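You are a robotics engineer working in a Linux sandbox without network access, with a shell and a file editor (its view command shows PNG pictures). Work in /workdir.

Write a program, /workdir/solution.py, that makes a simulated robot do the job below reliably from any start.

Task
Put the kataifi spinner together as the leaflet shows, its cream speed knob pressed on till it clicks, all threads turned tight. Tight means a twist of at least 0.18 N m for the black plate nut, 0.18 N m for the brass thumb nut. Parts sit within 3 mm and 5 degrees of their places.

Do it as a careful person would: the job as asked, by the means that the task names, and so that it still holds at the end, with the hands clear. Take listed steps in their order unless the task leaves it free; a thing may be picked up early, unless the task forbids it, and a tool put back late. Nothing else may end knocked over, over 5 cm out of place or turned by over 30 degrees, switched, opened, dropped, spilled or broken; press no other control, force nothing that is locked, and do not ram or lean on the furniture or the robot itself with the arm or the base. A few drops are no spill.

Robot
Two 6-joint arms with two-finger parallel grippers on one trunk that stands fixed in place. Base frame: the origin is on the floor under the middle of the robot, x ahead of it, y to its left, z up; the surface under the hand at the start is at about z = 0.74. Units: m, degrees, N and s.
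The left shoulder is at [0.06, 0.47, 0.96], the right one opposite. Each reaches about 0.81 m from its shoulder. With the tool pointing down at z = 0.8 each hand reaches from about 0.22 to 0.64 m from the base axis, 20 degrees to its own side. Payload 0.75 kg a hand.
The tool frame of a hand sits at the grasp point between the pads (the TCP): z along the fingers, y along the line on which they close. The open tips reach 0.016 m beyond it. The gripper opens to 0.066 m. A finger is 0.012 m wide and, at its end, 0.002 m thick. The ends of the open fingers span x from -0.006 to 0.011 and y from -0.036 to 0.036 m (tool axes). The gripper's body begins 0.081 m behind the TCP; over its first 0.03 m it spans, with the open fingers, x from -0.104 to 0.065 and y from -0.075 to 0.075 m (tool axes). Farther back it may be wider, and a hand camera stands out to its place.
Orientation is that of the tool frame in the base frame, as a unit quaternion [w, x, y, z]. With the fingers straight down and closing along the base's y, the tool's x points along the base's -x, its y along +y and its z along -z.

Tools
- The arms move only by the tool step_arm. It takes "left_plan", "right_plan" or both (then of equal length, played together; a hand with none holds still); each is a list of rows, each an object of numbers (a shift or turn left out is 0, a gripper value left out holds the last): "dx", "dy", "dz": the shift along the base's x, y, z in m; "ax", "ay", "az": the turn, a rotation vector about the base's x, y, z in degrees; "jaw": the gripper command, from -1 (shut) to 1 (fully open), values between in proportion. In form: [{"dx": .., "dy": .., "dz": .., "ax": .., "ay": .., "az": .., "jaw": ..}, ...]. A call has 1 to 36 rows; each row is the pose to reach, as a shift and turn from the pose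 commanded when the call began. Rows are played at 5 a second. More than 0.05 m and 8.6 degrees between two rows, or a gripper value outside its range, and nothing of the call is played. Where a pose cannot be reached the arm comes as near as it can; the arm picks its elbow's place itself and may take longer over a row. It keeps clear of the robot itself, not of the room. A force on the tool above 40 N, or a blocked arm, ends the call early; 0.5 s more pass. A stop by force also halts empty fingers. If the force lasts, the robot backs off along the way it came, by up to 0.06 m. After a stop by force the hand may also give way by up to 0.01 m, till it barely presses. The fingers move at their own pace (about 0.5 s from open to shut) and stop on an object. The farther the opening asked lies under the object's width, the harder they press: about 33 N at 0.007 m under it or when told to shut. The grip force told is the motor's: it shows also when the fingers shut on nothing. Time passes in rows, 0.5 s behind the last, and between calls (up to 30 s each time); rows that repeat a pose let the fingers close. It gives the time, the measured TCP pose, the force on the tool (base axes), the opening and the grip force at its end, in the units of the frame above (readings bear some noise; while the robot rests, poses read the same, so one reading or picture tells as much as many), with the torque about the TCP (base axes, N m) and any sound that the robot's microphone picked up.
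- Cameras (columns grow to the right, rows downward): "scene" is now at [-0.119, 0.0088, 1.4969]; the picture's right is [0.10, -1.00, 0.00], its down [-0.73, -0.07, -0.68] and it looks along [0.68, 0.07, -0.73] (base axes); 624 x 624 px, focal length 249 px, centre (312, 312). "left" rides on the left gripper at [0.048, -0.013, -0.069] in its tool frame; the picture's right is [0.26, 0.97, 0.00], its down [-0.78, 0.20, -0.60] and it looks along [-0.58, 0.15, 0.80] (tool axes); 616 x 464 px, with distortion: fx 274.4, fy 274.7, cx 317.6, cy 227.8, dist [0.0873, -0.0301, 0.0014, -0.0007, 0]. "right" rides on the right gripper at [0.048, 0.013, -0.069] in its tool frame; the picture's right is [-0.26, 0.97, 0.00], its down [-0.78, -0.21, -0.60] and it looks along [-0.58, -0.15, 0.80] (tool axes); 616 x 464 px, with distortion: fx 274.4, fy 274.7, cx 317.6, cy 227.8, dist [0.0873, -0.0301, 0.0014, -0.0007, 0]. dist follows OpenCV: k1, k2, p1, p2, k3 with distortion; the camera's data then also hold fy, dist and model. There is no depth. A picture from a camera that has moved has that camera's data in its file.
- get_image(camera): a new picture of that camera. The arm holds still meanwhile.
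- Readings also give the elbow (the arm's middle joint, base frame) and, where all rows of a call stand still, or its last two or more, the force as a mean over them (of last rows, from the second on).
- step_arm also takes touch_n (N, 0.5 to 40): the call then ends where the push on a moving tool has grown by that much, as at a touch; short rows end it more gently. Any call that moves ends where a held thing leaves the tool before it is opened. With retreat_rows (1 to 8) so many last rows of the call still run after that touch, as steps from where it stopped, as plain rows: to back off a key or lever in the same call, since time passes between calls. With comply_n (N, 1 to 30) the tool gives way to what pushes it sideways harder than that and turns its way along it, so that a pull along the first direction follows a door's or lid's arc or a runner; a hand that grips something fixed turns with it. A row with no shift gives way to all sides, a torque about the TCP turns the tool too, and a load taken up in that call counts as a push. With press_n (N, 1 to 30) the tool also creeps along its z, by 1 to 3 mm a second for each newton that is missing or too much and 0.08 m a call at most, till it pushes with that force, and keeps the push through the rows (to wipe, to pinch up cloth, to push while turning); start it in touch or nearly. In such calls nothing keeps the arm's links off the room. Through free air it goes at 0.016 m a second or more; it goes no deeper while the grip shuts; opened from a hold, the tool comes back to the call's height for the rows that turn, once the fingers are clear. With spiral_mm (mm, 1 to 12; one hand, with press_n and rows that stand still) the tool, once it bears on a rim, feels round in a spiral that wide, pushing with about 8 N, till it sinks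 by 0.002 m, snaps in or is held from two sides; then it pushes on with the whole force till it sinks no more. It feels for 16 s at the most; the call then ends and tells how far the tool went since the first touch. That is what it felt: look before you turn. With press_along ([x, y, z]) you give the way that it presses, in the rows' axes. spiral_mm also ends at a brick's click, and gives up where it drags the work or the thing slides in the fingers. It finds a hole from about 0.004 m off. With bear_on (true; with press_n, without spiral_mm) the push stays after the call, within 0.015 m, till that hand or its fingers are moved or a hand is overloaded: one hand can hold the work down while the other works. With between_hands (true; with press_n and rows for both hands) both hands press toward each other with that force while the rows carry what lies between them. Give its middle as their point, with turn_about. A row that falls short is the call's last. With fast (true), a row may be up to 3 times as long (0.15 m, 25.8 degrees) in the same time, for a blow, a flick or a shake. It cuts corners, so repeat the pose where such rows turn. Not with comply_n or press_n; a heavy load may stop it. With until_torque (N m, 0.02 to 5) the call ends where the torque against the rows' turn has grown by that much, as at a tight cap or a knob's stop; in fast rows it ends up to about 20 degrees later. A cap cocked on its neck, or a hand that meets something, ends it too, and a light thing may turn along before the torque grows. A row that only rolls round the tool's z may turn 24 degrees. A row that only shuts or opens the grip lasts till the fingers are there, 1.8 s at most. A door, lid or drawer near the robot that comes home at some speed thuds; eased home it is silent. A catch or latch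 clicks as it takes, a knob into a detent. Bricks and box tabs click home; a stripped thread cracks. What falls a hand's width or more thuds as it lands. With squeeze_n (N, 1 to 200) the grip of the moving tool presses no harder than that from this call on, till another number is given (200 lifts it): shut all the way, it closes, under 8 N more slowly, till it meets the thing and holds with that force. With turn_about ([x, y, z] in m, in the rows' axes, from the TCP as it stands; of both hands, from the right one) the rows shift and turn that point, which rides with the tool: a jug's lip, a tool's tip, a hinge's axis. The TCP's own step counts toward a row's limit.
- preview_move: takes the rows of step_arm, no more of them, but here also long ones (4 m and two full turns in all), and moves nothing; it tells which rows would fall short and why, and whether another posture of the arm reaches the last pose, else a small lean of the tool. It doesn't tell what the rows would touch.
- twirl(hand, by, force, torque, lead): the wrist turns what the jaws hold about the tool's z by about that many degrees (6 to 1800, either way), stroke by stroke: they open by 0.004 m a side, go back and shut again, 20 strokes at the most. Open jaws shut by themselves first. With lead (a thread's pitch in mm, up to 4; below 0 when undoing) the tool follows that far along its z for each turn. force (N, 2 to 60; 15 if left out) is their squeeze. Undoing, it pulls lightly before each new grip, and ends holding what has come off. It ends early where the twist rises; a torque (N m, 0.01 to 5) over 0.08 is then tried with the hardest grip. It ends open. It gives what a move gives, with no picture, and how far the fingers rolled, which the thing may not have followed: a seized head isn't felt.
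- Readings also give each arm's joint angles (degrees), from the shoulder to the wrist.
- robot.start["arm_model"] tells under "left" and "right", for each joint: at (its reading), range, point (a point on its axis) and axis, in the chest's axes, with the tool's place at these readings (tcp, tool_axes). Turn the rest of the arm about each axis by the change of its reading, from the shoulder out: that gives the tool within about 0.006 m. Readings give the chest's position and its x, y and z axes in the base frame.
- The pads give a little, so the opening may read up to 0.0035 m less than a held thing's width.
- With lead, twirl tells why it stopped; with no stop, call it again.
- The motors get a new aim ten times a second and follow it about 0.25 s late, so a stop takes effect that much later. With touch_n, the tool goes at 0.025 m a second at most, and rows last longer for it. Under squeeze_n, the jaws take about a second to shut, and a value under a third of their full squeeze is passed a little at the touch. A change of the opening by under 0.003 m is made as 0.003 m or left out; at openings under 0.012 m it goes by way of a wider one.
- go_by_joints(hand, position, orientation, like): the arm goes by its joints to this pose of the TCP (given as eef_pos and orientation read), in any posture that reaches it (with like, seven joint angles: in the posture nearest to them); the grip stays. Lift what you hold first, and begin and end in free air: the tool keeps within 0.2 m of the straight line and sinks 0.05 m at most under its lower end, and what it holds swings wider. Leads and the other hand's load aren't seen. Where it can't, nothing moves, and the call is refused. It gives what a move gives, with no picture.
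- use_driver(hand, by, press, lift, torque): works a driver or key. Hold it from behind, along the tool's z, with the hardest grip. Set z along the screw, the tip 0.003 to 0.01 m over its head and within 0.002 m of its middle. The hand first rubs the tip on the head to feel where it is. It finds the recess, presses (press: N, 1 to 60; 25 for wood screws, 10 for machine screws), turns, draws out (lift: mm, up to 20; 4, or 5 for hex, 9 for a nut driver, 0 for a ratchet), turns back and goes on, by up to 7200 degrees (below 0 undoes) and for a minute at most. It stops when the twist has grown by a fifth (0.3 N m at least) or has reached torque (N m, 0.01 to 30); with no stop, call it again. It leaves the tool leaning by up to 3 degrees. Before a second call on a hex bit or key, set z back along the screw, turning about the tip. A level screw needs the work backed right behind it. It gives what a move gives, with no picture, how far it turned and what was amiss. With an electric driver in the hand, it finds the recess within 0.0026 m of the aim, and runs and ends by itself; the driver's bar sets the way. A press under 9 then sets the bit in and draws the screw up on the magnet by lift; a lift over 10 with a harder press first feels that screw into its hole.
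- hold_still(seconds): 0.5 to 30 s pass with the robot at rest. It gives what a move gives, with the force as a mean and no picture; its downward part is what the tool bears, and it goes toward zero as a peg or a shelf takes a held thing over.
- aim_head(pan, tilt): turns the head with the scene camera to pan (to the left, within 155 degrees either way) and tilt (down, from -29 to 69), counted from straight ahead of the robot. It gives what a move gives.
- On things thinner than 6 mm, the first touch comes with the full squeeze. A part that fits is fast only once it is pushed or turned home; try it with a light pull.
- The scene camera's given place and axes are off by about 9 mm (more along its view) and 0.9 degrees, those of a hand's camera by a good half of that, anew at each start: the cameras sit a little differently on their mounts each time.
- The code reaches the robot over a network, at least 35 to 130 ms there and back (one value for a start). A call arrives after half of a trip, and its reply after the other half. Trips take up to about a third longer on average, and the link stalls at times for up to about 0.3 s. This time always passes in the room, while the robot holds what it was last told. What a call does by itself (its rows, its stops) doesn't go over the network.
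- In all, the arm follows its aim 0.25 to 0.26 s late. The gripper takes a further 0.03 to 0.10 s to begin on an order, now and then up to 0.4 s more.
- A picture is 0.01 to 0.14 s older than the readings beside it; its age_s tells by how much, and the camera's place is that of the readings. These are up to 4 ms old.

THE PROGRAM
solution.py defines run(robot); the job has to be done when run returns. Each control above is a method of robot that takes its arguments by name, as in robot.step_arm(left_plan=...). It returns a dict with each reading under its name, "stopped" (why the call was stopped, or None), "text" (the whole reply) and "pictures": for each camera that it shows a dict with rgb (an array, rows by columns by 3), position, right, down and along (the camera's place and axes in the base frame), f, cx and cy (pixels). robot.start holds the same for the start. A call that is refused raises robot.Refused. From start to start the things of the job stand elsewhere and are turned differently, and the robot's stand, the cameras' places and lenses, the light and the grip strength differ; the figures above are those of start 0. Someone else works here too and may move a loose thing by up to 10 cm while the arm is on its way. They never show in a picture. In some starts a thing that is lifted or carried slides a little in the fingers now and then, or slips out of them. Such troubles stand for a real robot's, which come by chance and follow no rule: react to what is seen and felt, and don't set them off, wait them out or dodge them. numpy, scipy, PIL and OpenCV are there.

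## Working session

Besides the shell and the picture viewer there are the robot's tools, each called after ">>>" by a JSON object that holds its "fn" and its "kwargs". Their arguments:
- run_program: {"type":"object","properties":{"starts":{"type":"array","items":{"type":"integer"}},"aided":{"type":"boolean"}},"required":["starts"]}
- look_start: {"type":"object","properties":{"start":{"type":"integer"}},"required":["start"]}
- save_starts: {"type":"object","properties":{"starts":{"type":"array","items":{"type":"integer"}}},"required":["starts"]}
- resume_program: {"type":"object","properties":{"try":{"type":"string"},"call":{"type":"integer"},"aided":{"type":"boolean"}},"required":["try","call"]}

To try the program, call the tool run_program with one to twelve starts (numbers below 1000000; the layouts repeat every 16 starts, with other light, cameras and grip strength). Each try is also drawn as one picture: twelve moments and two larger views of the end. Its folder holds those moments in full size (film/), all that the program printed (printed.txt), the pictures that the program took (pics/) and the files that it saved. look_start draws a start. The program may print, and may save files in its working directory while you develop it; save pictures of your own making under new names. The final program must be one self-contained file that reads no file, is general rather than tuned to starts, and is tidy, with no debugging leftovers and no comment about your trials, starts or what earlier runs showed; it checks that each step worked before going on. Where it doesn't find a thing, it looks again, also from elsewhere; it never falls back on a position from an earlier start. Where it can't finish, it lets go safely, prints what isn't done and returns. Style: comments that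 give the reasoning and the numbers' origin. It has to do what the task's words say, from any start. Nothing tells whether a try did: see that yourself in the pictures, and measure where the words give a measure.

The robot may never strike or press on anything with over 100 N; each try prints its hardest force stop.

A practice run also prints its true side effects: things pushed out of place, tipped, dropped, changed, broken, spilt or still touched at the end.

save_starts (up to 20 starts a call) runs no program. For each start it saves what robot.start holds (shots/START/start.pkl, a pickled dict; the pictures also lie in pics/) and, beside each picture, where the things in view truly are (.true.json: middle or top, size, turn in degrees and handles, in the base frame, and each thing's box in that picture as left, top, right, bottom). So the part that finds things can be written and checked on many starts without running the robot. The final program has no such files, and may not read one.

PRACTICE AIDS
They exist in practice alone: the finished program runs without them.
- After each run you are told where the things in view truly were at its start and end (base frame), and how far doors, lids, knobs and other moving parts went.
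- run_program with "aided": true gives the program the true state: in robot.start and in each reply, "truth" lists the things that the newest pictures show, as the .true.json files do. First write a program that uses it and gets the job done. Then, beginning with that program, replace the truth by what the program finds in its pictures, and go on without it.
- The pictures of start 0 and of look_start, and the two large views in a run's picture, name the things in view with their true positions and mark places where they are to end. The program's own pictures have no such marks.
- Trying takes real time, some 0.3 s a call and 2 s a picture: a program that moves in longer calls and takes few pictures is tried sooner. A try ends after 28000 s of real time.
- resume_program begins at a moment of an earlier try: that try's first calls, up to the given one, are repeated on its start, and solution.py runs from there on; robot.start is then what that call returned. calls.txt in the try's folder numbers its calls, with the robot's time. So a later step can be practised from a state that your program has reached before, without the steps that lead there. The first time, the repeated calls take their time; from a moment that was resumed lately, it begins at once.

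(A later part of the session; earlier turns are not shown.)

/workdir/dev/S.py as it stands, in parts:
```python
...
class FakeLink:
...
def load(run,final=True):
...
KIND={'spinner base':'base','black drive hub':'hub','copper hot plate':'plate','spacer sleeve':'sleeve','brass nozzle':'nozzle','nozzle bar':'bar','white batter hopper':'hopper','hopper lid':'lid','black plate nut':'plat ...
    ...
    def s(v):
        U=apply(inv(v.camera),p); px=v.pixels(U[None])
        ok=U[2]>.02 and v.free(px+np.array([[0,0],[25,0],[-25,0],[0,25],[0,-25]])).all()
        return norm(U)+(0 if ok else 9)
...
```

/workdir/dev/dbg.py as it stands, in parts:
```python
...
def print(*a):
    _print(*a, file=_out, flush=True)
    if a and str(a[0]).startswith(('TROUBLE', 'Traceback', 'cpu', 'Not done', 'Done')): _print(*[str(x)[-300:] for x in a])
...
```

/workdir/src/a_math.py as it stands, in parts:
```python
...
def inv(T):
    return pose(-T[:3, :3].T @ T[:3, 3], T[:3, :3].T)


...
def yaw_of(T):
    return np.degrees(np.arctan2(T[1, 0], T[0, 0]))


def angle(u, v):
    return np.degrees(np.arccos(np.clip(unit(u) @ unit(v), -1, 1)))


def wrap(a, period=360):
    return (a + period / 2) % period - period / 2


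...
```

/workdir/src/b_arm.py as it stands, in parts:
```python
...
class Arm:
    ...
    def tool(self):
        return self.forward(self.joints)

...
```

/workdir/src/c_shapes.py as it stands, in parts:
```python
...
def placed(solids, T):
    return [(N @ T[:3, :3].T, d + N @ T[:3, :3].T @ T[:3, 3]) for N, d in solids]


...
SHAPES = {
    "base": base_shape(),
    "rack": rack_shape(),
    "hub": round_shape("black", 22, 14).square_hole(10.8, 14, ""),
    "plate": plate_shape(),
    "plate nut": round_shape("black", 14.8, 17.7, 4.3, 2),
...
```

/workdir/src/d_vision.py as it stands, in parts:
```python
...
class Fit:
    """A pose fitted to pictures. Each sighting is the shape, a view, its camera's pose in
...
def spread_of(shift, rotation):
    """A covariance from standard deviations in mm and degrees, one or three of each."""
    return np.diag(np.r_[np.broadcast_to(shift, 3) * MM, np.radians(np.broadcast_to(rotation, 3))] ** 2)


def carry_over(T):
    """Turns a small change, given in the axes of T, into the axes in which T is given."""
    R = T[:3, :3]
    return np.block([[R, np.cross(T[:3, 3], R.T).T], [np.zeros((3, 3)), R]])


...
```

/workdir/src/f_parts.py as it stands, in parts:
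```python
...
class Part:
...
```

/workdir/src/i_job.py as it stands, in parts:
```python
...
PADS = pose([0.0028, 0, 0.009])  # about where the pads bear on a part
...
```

```bash
cd /workdir/dev; export OMP_NUM_THREADS=1; cat > t8.py <<'E'
from S import *
for run in sys.argv[1:]:
    L=load(run)
    for n in L['notes']:
        i,kind,held,old=n
        if kind not in('hub','plate'): continue
        v=L['view'](i)
        if v.opening>.05 or i>90: continue
        call=L['views'][i]['call']
        st=[s for s in L['snaps'] if s[0]<=call+L['call0']] or L['snaps'][:1]; base=Part('base',st[-1][2]['parts'][0]['pose'])
        carry=carry_over(inv(held)@PADS); spread=carry@spread_of([2,.3,2],[.5,2,.5])@carry.T+spread_of(0,[0,0,4])
        f=Fit(held,spread,[(SHAPES[kind],v,v.mount,placed(base.solids,inv(v.tool)))],(12,8,5,3,2))
        sd=np.degrees(np.sqrt(np.linalg.inv(f.information+np.linalg.inv(spread))[5,5]))
        t=[c[2]['truth'] for c in L['calls'][:call] if isinstance(c[2].get('truth'),list)][-1]; d={KIND.get(o['name']):o for o in t}
        print(run,kind,i,'lean',round(angle(v.tool[:3,2],-Z)),round(f.share,2),'old yaw %.1f'%wrap(yaw_of(inv(base.pose)@v.tool@old),90),'new %.1f +- %.1f'%(wrap(yaw_of(inv(base.pose)@v.tool@f.pose),90),sd),'true',kind in d and 'base' in d and wrap(d[kind]['yaw']-d['base']['yaw'],90))
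E
python t8.py 022_start0 022_start5 022_start7 022_start12
```

```text
022_start0 hub 30 lean 20 0.56 old yaw 16.4 new 15.3 +- 1.6 true 16.0
022_start0 hub 31 lean 21 0.63 old yaw -0.1 new 0.2 +- 1.7 true -1.0
022_start0 hub 32 lean 23 0.79 old yaw -0.1 new -0.5 +- 3.2 true -1.0
022_start0 plate 36 lean 13 0.88 old yaw 34.1 new 33.5 +- 0.9 true 33.0
022_start0 plate 37 lean 13 0.88 old yaw -0.2 new -0.5 +- 0.8 true -1.0
022_start0 plate 38 lean 16 0.49 old yaw 0.5 new -4.3 +- 1.4 true -6.0
022_start5 hub 47 lean 30 0.69 old yaw -17.3 new -17.2 +- 2.1 true -17.0
022_start5 hub 48 lean 31 0.63 old yaw -0.1 new -0.1 +- 2.0 true 0.0
022_start5 hub 49 lean 36 0.59 old yaw 0.7 new 2.6 +- 2.1 true 5.0
022_start5 plate 53 lean 29 0.93 old yaw -30.7 new -31.0 +- 1.4 true -30.0
022_start5 plate 54 lean 28 0.87 old yaw 0.3 new 0.1 +- 1.2 true 1.0
022_start5 plate 55 lean 32 0.68 old yaw 0.5 new -0.7 +- 1.7 true 0.0
022_start7 hub 32 lean 34 0.89 old yaw 33.7 new 31.9 +- 1.4 true 34.0
022_start7 hub 33 lean 36 0.86 old yaw 0.1 new -0.1 +- 1.5 true 1.0
022_start7 hub 34 lean 38 0.64 old yaw 1.3 new 0.6 +- 1.6 true 1.0
022_start7 plate 38 lean 49 0.85 old yaw 19.3 new 19.0 +- 3.7 true 19.0
022_start7 plate 39 lean 49 0.87 old yaw 19.3 new 18.7 +- 3.6 true 19.0
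022_start7 plate 40 lean 49 0.85 old yaw -0.6 new -0.6 +- 3.7 true -1.0
022_start7 plate 41 lean 49 0.83 old yaw -0.3 new -0.4 +- 3.7 true -1.0
022_start7 plate 44 lean 49 0.7 old yaw -1.0 new -1.4 +- 3.8 true -1.0
022_start7 plate 45 lean 49 0.7 old yaw -0.3 new -0.4 +- 3.8 true 0.0
022_start7 plate 46 lean 55 0.47 old yaw 0.0 new -0.0 +- 4.0 true -3.0
022_start12 hub 72 lean 10 0.76 old yaw 37.2 new 36.0 +- 1.8 true 37.0
022_start12 hub 73 lean 14 0.66 old yaw 3.7 new 4.5 +- 1.7 true 3.0
022_start12 hub 74 lean 14 0.6 old yaw 4.1 new 4.8 +- 1.6 true 3.0
022_start12 hub 77 lean 15 0.71 old yaw -0.3 new -1.1 +- 1.5 true 3.0
022_start12 hub 78 lean 17 0.71 old yaw 0.2 new 1.4 +- 1.5 true 4.0
022_start12 hub 79 lean 20 0.81 old yaw -0.6 new 0.1 +- 1.9 true 2.0
022_start12 plate 83 lean 34 0.98 old yaw 5.2 new 4.7 +- 1.4 true 5.0
022_start12 plate 84 lean 33 0.98 old yaw -0.4 new -0.7 +- 1.5 true -1.0
022_start12 plate 85 lean 36 0.94 old yaw 1.4 new -1.2 +- 1.7 true -2.0
022_start12 plate 88 lean 24 0.15 old yaw -4.2 new -5.4 +- 3.8 true -10.0
022_start12 plate 89 lean 24 0.87 old yaw -4.2 new -3.4 +- 1.6 true -10.0
022_start12 plate 90 lean 24 0.87 old yaw -4.1 new -3.5 +- 1.5 true -10.0
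```

```bash
cd /workdir; wc -l src/*.py; ls dev runs | head -80
```

```text
    88 src/a_math.py
   249 src/b_arm.py
   245 src/c_shapes.py
   236 src/d_vision.py
   143 src/e_calib.py
   171 src/f_parts.py
   257 src/g_room.py
   288 src/h_job.py
   277 src/i_job.py
   288 src/j_job.py
  2242 total
dev:
S.py
armfit.py
boxcal.py
build.sh
bundle.py
dbg.py
dev
dry.py
ed.py
eng0.py
fing.py
fingfit.py
kin0.py
lib0.py
lib1.py
mock.py
mounts.pkl
ov.py
resume.py
runs
sheet.py
shots
steps.py
t.py
t2.py
t3.py
t4.py
t5.py
t6.py
t7.py
t8.py
t9.py
v

runs:
002_start5
003_start0
004_start0
005_start0
005_start10
005_start5
006_start0
006_start5
007_start0
007_start10
007_start2
008_start10
008_start2
009_start10
010_start10
011_start0
011_start10
011_start5
012_start17
012_start18
012_start19
012_start20
012_start22
012_start23
012_start24
012_start25
012_start27
012_start28
012_start29
012_start31
013_start20
013_start28
014_start0
014_start3
014_start5
015_start0
016_start0
017_start0
018_start0
019_start0
020_start0
021_start0
021_start10
021_start2
```

```bash
cd /workdir; cat src/a_math.py src/b_arm.py
```

```text
import collections
import functools

import cv2
import numpy as np
from scipy.linalg import block_diag
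from scipy.sparse.csgraph import dijkstra
from scipy.spatial import ConvexHull
from scipy.spatial.transform import Rotation

cv2.setNumThreads(1)

# ----------------------------------------------------------------------------
# Poses. Lengths are in metres and angles in degrees; a pose is a 4 x 4 matrix.
# ----------------------------------------------------------------------------

MM = 0.001
X, Y, Z = np.eye(3)


def unit(v):
    return v / (np.linalg.norm(v, axis=-1, keepdims=True) + 1e-15)


def norm(v):
    return np.linalg.norm(v, axis=-1)


def turn(vector):
    """The rotation matrix of a rotation vector."""
    return cv2.Rodrigues(np.radians(np.asarray(vector, float)))[0]


def turn_vector(R):
    return Rotation.from_matrix(R).as_rotvec(degrees=True)


def pose(p=(0, 0, 0), R=np.eye(3)):
    T = np.eye(4)
    T[:3, :3], T[:3, 3] = R, p
    return T


def spin(vector):
    return pose(R=turn(vector))


def nudge(x):
    """The pose of a small change: a shift and a rotation vector in radians."""
    return pose(x[:3], turn(np.degrees(x[3:])))


def change(T):
    """The inverse of nudge."""
    return np.r_[T[:3, 3], np.radians(turn_vector(T[:3, :3]))]


def inv(T):
    return pose(-T[:3, :3].T @ T[:3, 3], T[:3, :3].T)


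def apply(T, points):
    return np.asarray(points) @ T[:3, :3].T + T[:3, 3]


def raised(T, height):
    return pose(height * Z) @ T


def flat(x, y, z, yaw=0.0):
    return pose([x, y, z], turn(yaw * Z))


def yaw_of(T):
    return np.degrees(np.arctan2(T[1, 0], T[0, 0]))


def angle(u, v):
    return np.degrees(np.arccos(np.clip(unit(u) @ unit(v), -1, 1)))


def wrap(a, period=360):
    return (a + period / 2) % period - period / 2


def sigmoid(x):
    return 1 / (1 + np.exp(-np.clip(x, -30, 30)))


# ----------------------------------------------------------------------------
# The arms. The link lengths are those of robot.start["arm_model"]. The six
# joints here are: waist, shoulder, elbow, forearm roll, wrist pitch, hand roll.
# ----------------------------------------------------------------------------

SIDE = {"left": 1, "right": -1}
UPPER_ARM = np.array([0.06, 0, 0.3])
FOREARM = 0.3
HAND = 0.1998
FULL_OPENING = 0.066

# The joints' ranges, less room for the reading errors. The elbow stays bent and
# the wrist pitched, because a straight joint loses a direction of movement.
JOINT_LOW = np.array([-100, -70, 32, -160, 16, -163])
JOINT_HIGH = np.array([100, 65, 160, 160, 116, 163])

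# A joint starts to move once its command leads it by FRICTION degrees, and it
# hangs SAG degrees under its command for each N m of weight that it bears.
FRICTION = np.array([0.25, 0.6, 0.55, 0.15, 0.15, 0.15])
SAG = np.array([0, 0.115, 0.125, 0.3, 0.3, 0])


def shoulder(hand):
    return np.array([0.06, 0.47 * SIDE[hand], 0.96])


def chain(hand, q):
    """A point on each joint's axis, the axes, and the tool's pose."""
    R, axes = np.eye(3), []
    for k, (a, axis) in enumerate(zip(q, (Z, Y, Y, Z, Y, Z))):
        axes.append(R @ axis)
        R = R @ turn(a * axis)
        if k == 1:
            elbow = shoulder(hand) + R @ UPPER_ARM
    wrist = elbow + FOREARM * axes[3]
    points = [shoulder(hand)] * 2 + [elbow] + [wrist] * 3
    return np.array(points), np.array(axes), pose(wrist + HAND * R[:, 2], R)


def forward(hand, q):
    return chain(hand, q)[2]


def jacobian(hand, q):
    """The tool's shift (m) and turn (radians) for one degree of each joint."""
    points, axes, T = chain(hand, q)
    return np.radians(np.r_[np.cross(axes, T[:3, 3] - points).T, axes.T])


def inverse(hand, T):
    """The joints for one tool pose or a stack of them; NaN where out of reach."""
    w = T[..., :3, 3] - HAND * T[..., :3, 2] - shoulder(hand)
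    upper, crook = norm(UPPER_ARM), np.arctan2(UPPER_ARM[0], UPPER_ARM[2])
    with np.errstate(invalid="ignore"):
        bend = np.arccos((norm(w) ** 2 - upper**2 - FOREARM**2) / (2 * upper * FOREARM))
    waist = np.arctan2(w[..., 1], w[..., 0])
    pitch = np.arctan2(norm(w[..., :2]), w[..., 2])
    pitch -= np.arctan2(FOREARM * np.sin(bend), upper + FOREARM * np.cos(bend))
    c, s, cp, sp = np.cos(waist), np.sin(waist), np.cos(pitch + bend), np.sin(pitch + bend)
    rows = [[c * cp, s * cp, -sp], [-s, c, 0 * c], [c * sp, s * sp, cp]]
    M = np.stack([np.stack(r, -1) for r in rows], -2) @ T[..., :3, :3]
    wrist = [np.arctan2(M[..., 1, 2], M[..., 0, 2]), np.arccos(np.clip(M[..., 2, 2], -1, 1)),
             np.arctan2(M[..., 2, 1], -M[..., 2, 0])]
    return np.degrees(np.stack([waist, pitch - crook, bend + crook] + wrist, -1))


def weight_torques(hand, q):
    """The torque of the links' weight on each joint; the masses (kg) are estimates."""
    points, axes, T = chain(hand, q)
    _, base, elbow, wrist = points[:4]
    masses = [(0.8, base + 0.7 * (elbow - base), 2), (0.87, elbow + 0.55 * (wrist - elbow), 3),
              (1.1, wrist + 0.09 * T[:3, 2], 5)]
    torque = np.zeros(6)
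    for mass, centre, n in masses:
        torque[:n] += (np.cross(centre - points[:n], -9.81 * mass * Z) * axes[:n]).sum(1)
    return torque


class Trouble(Exception):
    """A step did not work as planned."""


class Arm:
    """Moves one arm. Its methods speak of true joints: the readings plus the offsets."""

    def __init__(self, link, hand):
        self.link, self.hand = link, hand
        self.offsets = np.zeros(6)
        self.root = np.eye(4)  # how the whole arm stands off its drawn place
        self.edges = np.array([-FRICTION, FRICTION])  # the lead needed to go down, up
        self.command = None  # the commanded pose, where it is known
        self.signs = np.array([-SIDE[hand], 1, 1, -SIDE[hand], 1, -SIDE[hand]])

    def reading(self, name):
        return self.link.readings[f"{self.hand}_{name}"]

    def read_joints(self, T=None):
        """The joint readings, refined by the tool's pose, which is told more finely."""
        q = self.signs * np.array(self.reading("joint angles"))[[0, 1, 3, 4, 5, 6]]
        if T is None:
            R = Rotation.from_quat(np.roll(self.reading("orientation"), -1)).as_matrix()
            T = pose(self.reading("eef_pos"), R)
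        F = forward(self.hand, q)
        miss = np.r_[T[:3, 3] - F[:3, 3], np.radians(turn_vector(T[:3, :3] @ F[:3, :3].T))]
        weight = 1 / np.repeat([0.05 * MM, np.radians(0.035)], 3)
        J = jacobian(self.hand, q) * weight[:, None]
        return q + np.linalg.solve(J.T @ J + np.eye(6) / 0.05**2, J.T @ (miss * weight))

    @property
    def joints(self):
        return self.read_joints() + self.offsets

    @property
    def tool(self):
        return self.forward(self.joints)

    @property
    def opening(self):
        return self.reading("opening")

    def forward(self, q):
        return self.root @ forward(self.hand, q)

    def inverse(self, T):
        return inverse(self.hand, inv(self.root) @ T)

    def aim_for(self, q, way):
        """The joint command that brings the arm to q, coming from q - way."""
        share = np.clip(way / 0.06, -1, 1) / 2 + 0.5
        lead = self.edges[0] * (1 - share) + self.edges[1] * share
        return q - self.offsets - SAG * weight_torques(self.hand, q) + lead

    def send(self, aim):
        """One short move by go_by_joints, which is absolute and steadier than rows."""
        T = forward(self.hand, aim)
        quaternion = np.roll(Rotation.from_matrix(T[:3, :3]).as_quat(), 1)
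        reply = self.link.call("go_by_joints", hand=self.hand, position=T[:3, 3].tolist(),
                               orientation=quaternion.tolist(),
                               like=np.insert(aim * self.signs, 2, 0).tolist())
        self.command = None if reply["stopped"] else T
        return reply

    def step(self, q, learn=True):
        """A short move to q. In free air, what it misses by corrects the next one."""
        way = q - self.joints
        reply = self.send(self.aim_for(q, way))
        if learn:
            miss = np.clip(q - self.joints, -0.5, 0.5) * (np.abs(way) > 0.04)
            self.edges += miss * np.where([way < 0, way > 0], 0.55, 0.15)
        return reply

    def play(self, aims, **options):
        """Plays joint commands as rows of step_arm; tells why it was stopped, if it was."""
        if self.command is None:
            self.send(self.aim_for(self.joints, np.zeros(6)))
        poses = [forward(self.hand, aim) for aim in aims]
        while poses:
            start = self.command
            if start is None:
                return "the arm did not come to rest"
            turns = [turn_vector(T[:3, :3] @ start[:3, :3].T) for T in poses[:36]]
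            # A rotation vector is unique only under half a turn.
            n = next((k for k, t in enumerate(turns) if norm(t) > 150), len(turns))
            rows = [dict(zip(("dx", "dy", "dz", "ax", "ay", "az"), np.r_[(T - start)[:3, 3], t].tolist()))
                    for T, t in zip(poses[:n], turns)]
            reply = self.link.call("step_arm", **{f"{self.hand}_plan": rows}, **options)
            self.command, poses = poses[n - 1], poses[n:]
            if reply["stopped"] or "out of reach" in reply["text"]:
                self.command = None
                return reply["stopped"] or "a pose was out of reach"
        return None

    def follow(self, path, pace=1.0, **options):
        """Goes through the true joints in path, at this share of the rows' top speed."""
        here, aims = self.joints, []
        last = forward(self.hand, self.aim_for(here, np.zeros(6)))
        for q in path:
            n = int(np.ceil(max(np.abs(q - here).max() / 10 / max(pace, 1), 1)))
            while True:
                leg = [self.aim_for(here + (q - here) * k / n, (q - here) / n) for k in range(1, n + 1)]
                poses = [last] + [forward(self.hand, aim) for aim in leg]
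                # A row may be 50 mm and 8.6 degrees long; the first also takes up the friction.
                size = max(max(norm((B - A)[:3, 3]) / 0.04, norm(turn_vector(B[:3, :3] @ A[:3, :3].T)) / 7.5)
                           for A, B in zip(poses, poses[1:]))
                if size <= pace or n > 200:
                    break
                n = max(n + 1, int(n * min(size / pace, 2)))
            aims, here, last = aims + leg, q, poses[-1]
        if self.command is not None:
            first = forward(self.hand, aims[0])
            gap = change(inv(self.command) @ first)
            if max(norm(gap[:3]) / 0.049, np.degrees(norm(gap[3:])) / 8.5) > (3 if pace > 1 else 1):
                self.command = None
        return self.play(aims, **options, **({"fast": True} if pace > 1 else {}))

    def slide(self, T, pace=0.35):
        """Takes the tool along a straight line to T, to within about a millimetre."""
        here = self.tool
        way = change(inv(here) @ T)
        n = int(max(norm(way[:3]) / 0.012, np.degrees(norm(way[3:])) / 6)) + 1
        path = self.inverse(np.array([here @ nudge(way * k / n) for k in range(1, n + 1)]))
        if np.isnan(path).any():
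            raise Trouble("a place is out of reach")
        stopped = self.follow(path, pace) if n > 1 else self.step(path[-1])["stopped"]
        if stopped:
            raise Trouble(stopped)

    def descend(self, T, sideways, points=np.zeros((1, 3))):
        """Comes down on T in short steps, each of which corrects the next, until the points (in
        the tool's frame) are less than sideways off. The joints' friction is the same only
        while they keep their direction, so after a miss it starts anew from above."""
        for attempt in range(5):
            if attempt or not 0.008 < (self.tool - T)[2, 3] < 0.018:
                self.slide(raised(T, 0.014))
            for height in (9 * MM, 6 * MM, 3 * MM, 0):
                if (self.tool - T)[2, 3] > height + 1 * MM:
                    self.slide(raised(T, height))
            if norm((apply(self.tool, points) - apply(T, points))[:, :2]).max() < sideways * (1 + 0.2 * attempt):
                return

    def press(self, force, rows=2, **options):
        """Creeps straight down until it pushes with this force."""
        self.command = None
        plan = {f"{self.hand}_plan": [{}] * rows}
        return self.link.call("step_arm", **plan, press_n=force, press_along=[0, 0, -1], **options)

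    def set_opening(self, width, **options):
        jaw = float(np.clip(2 * width / FULL_OPENING - 1, -1, 1))
        if self.link.call("step_arm", **{f"{self.hand}_plan": [{"jaw": jaw}]}, **options)["stopped"]:
            self.command = None


class Link:
    """The robot, with the newest readings and all that the microphone has heard."""

    def __init__(self, robot):
        self.robot, self.readings, self.replies = robot, robot.start, []

    def call(self, name, **arguments):
        try:
            reply = getattr(self.robot, name)(**arguments)
        except self.robot.Refused as refusal:
            raise Trouble(f"{name} was refused: {refusal}") from None
        if "left_eef_pos" in reply:
            self.readings = reply
            self.replies.append(reply["text"])
        return reply
```

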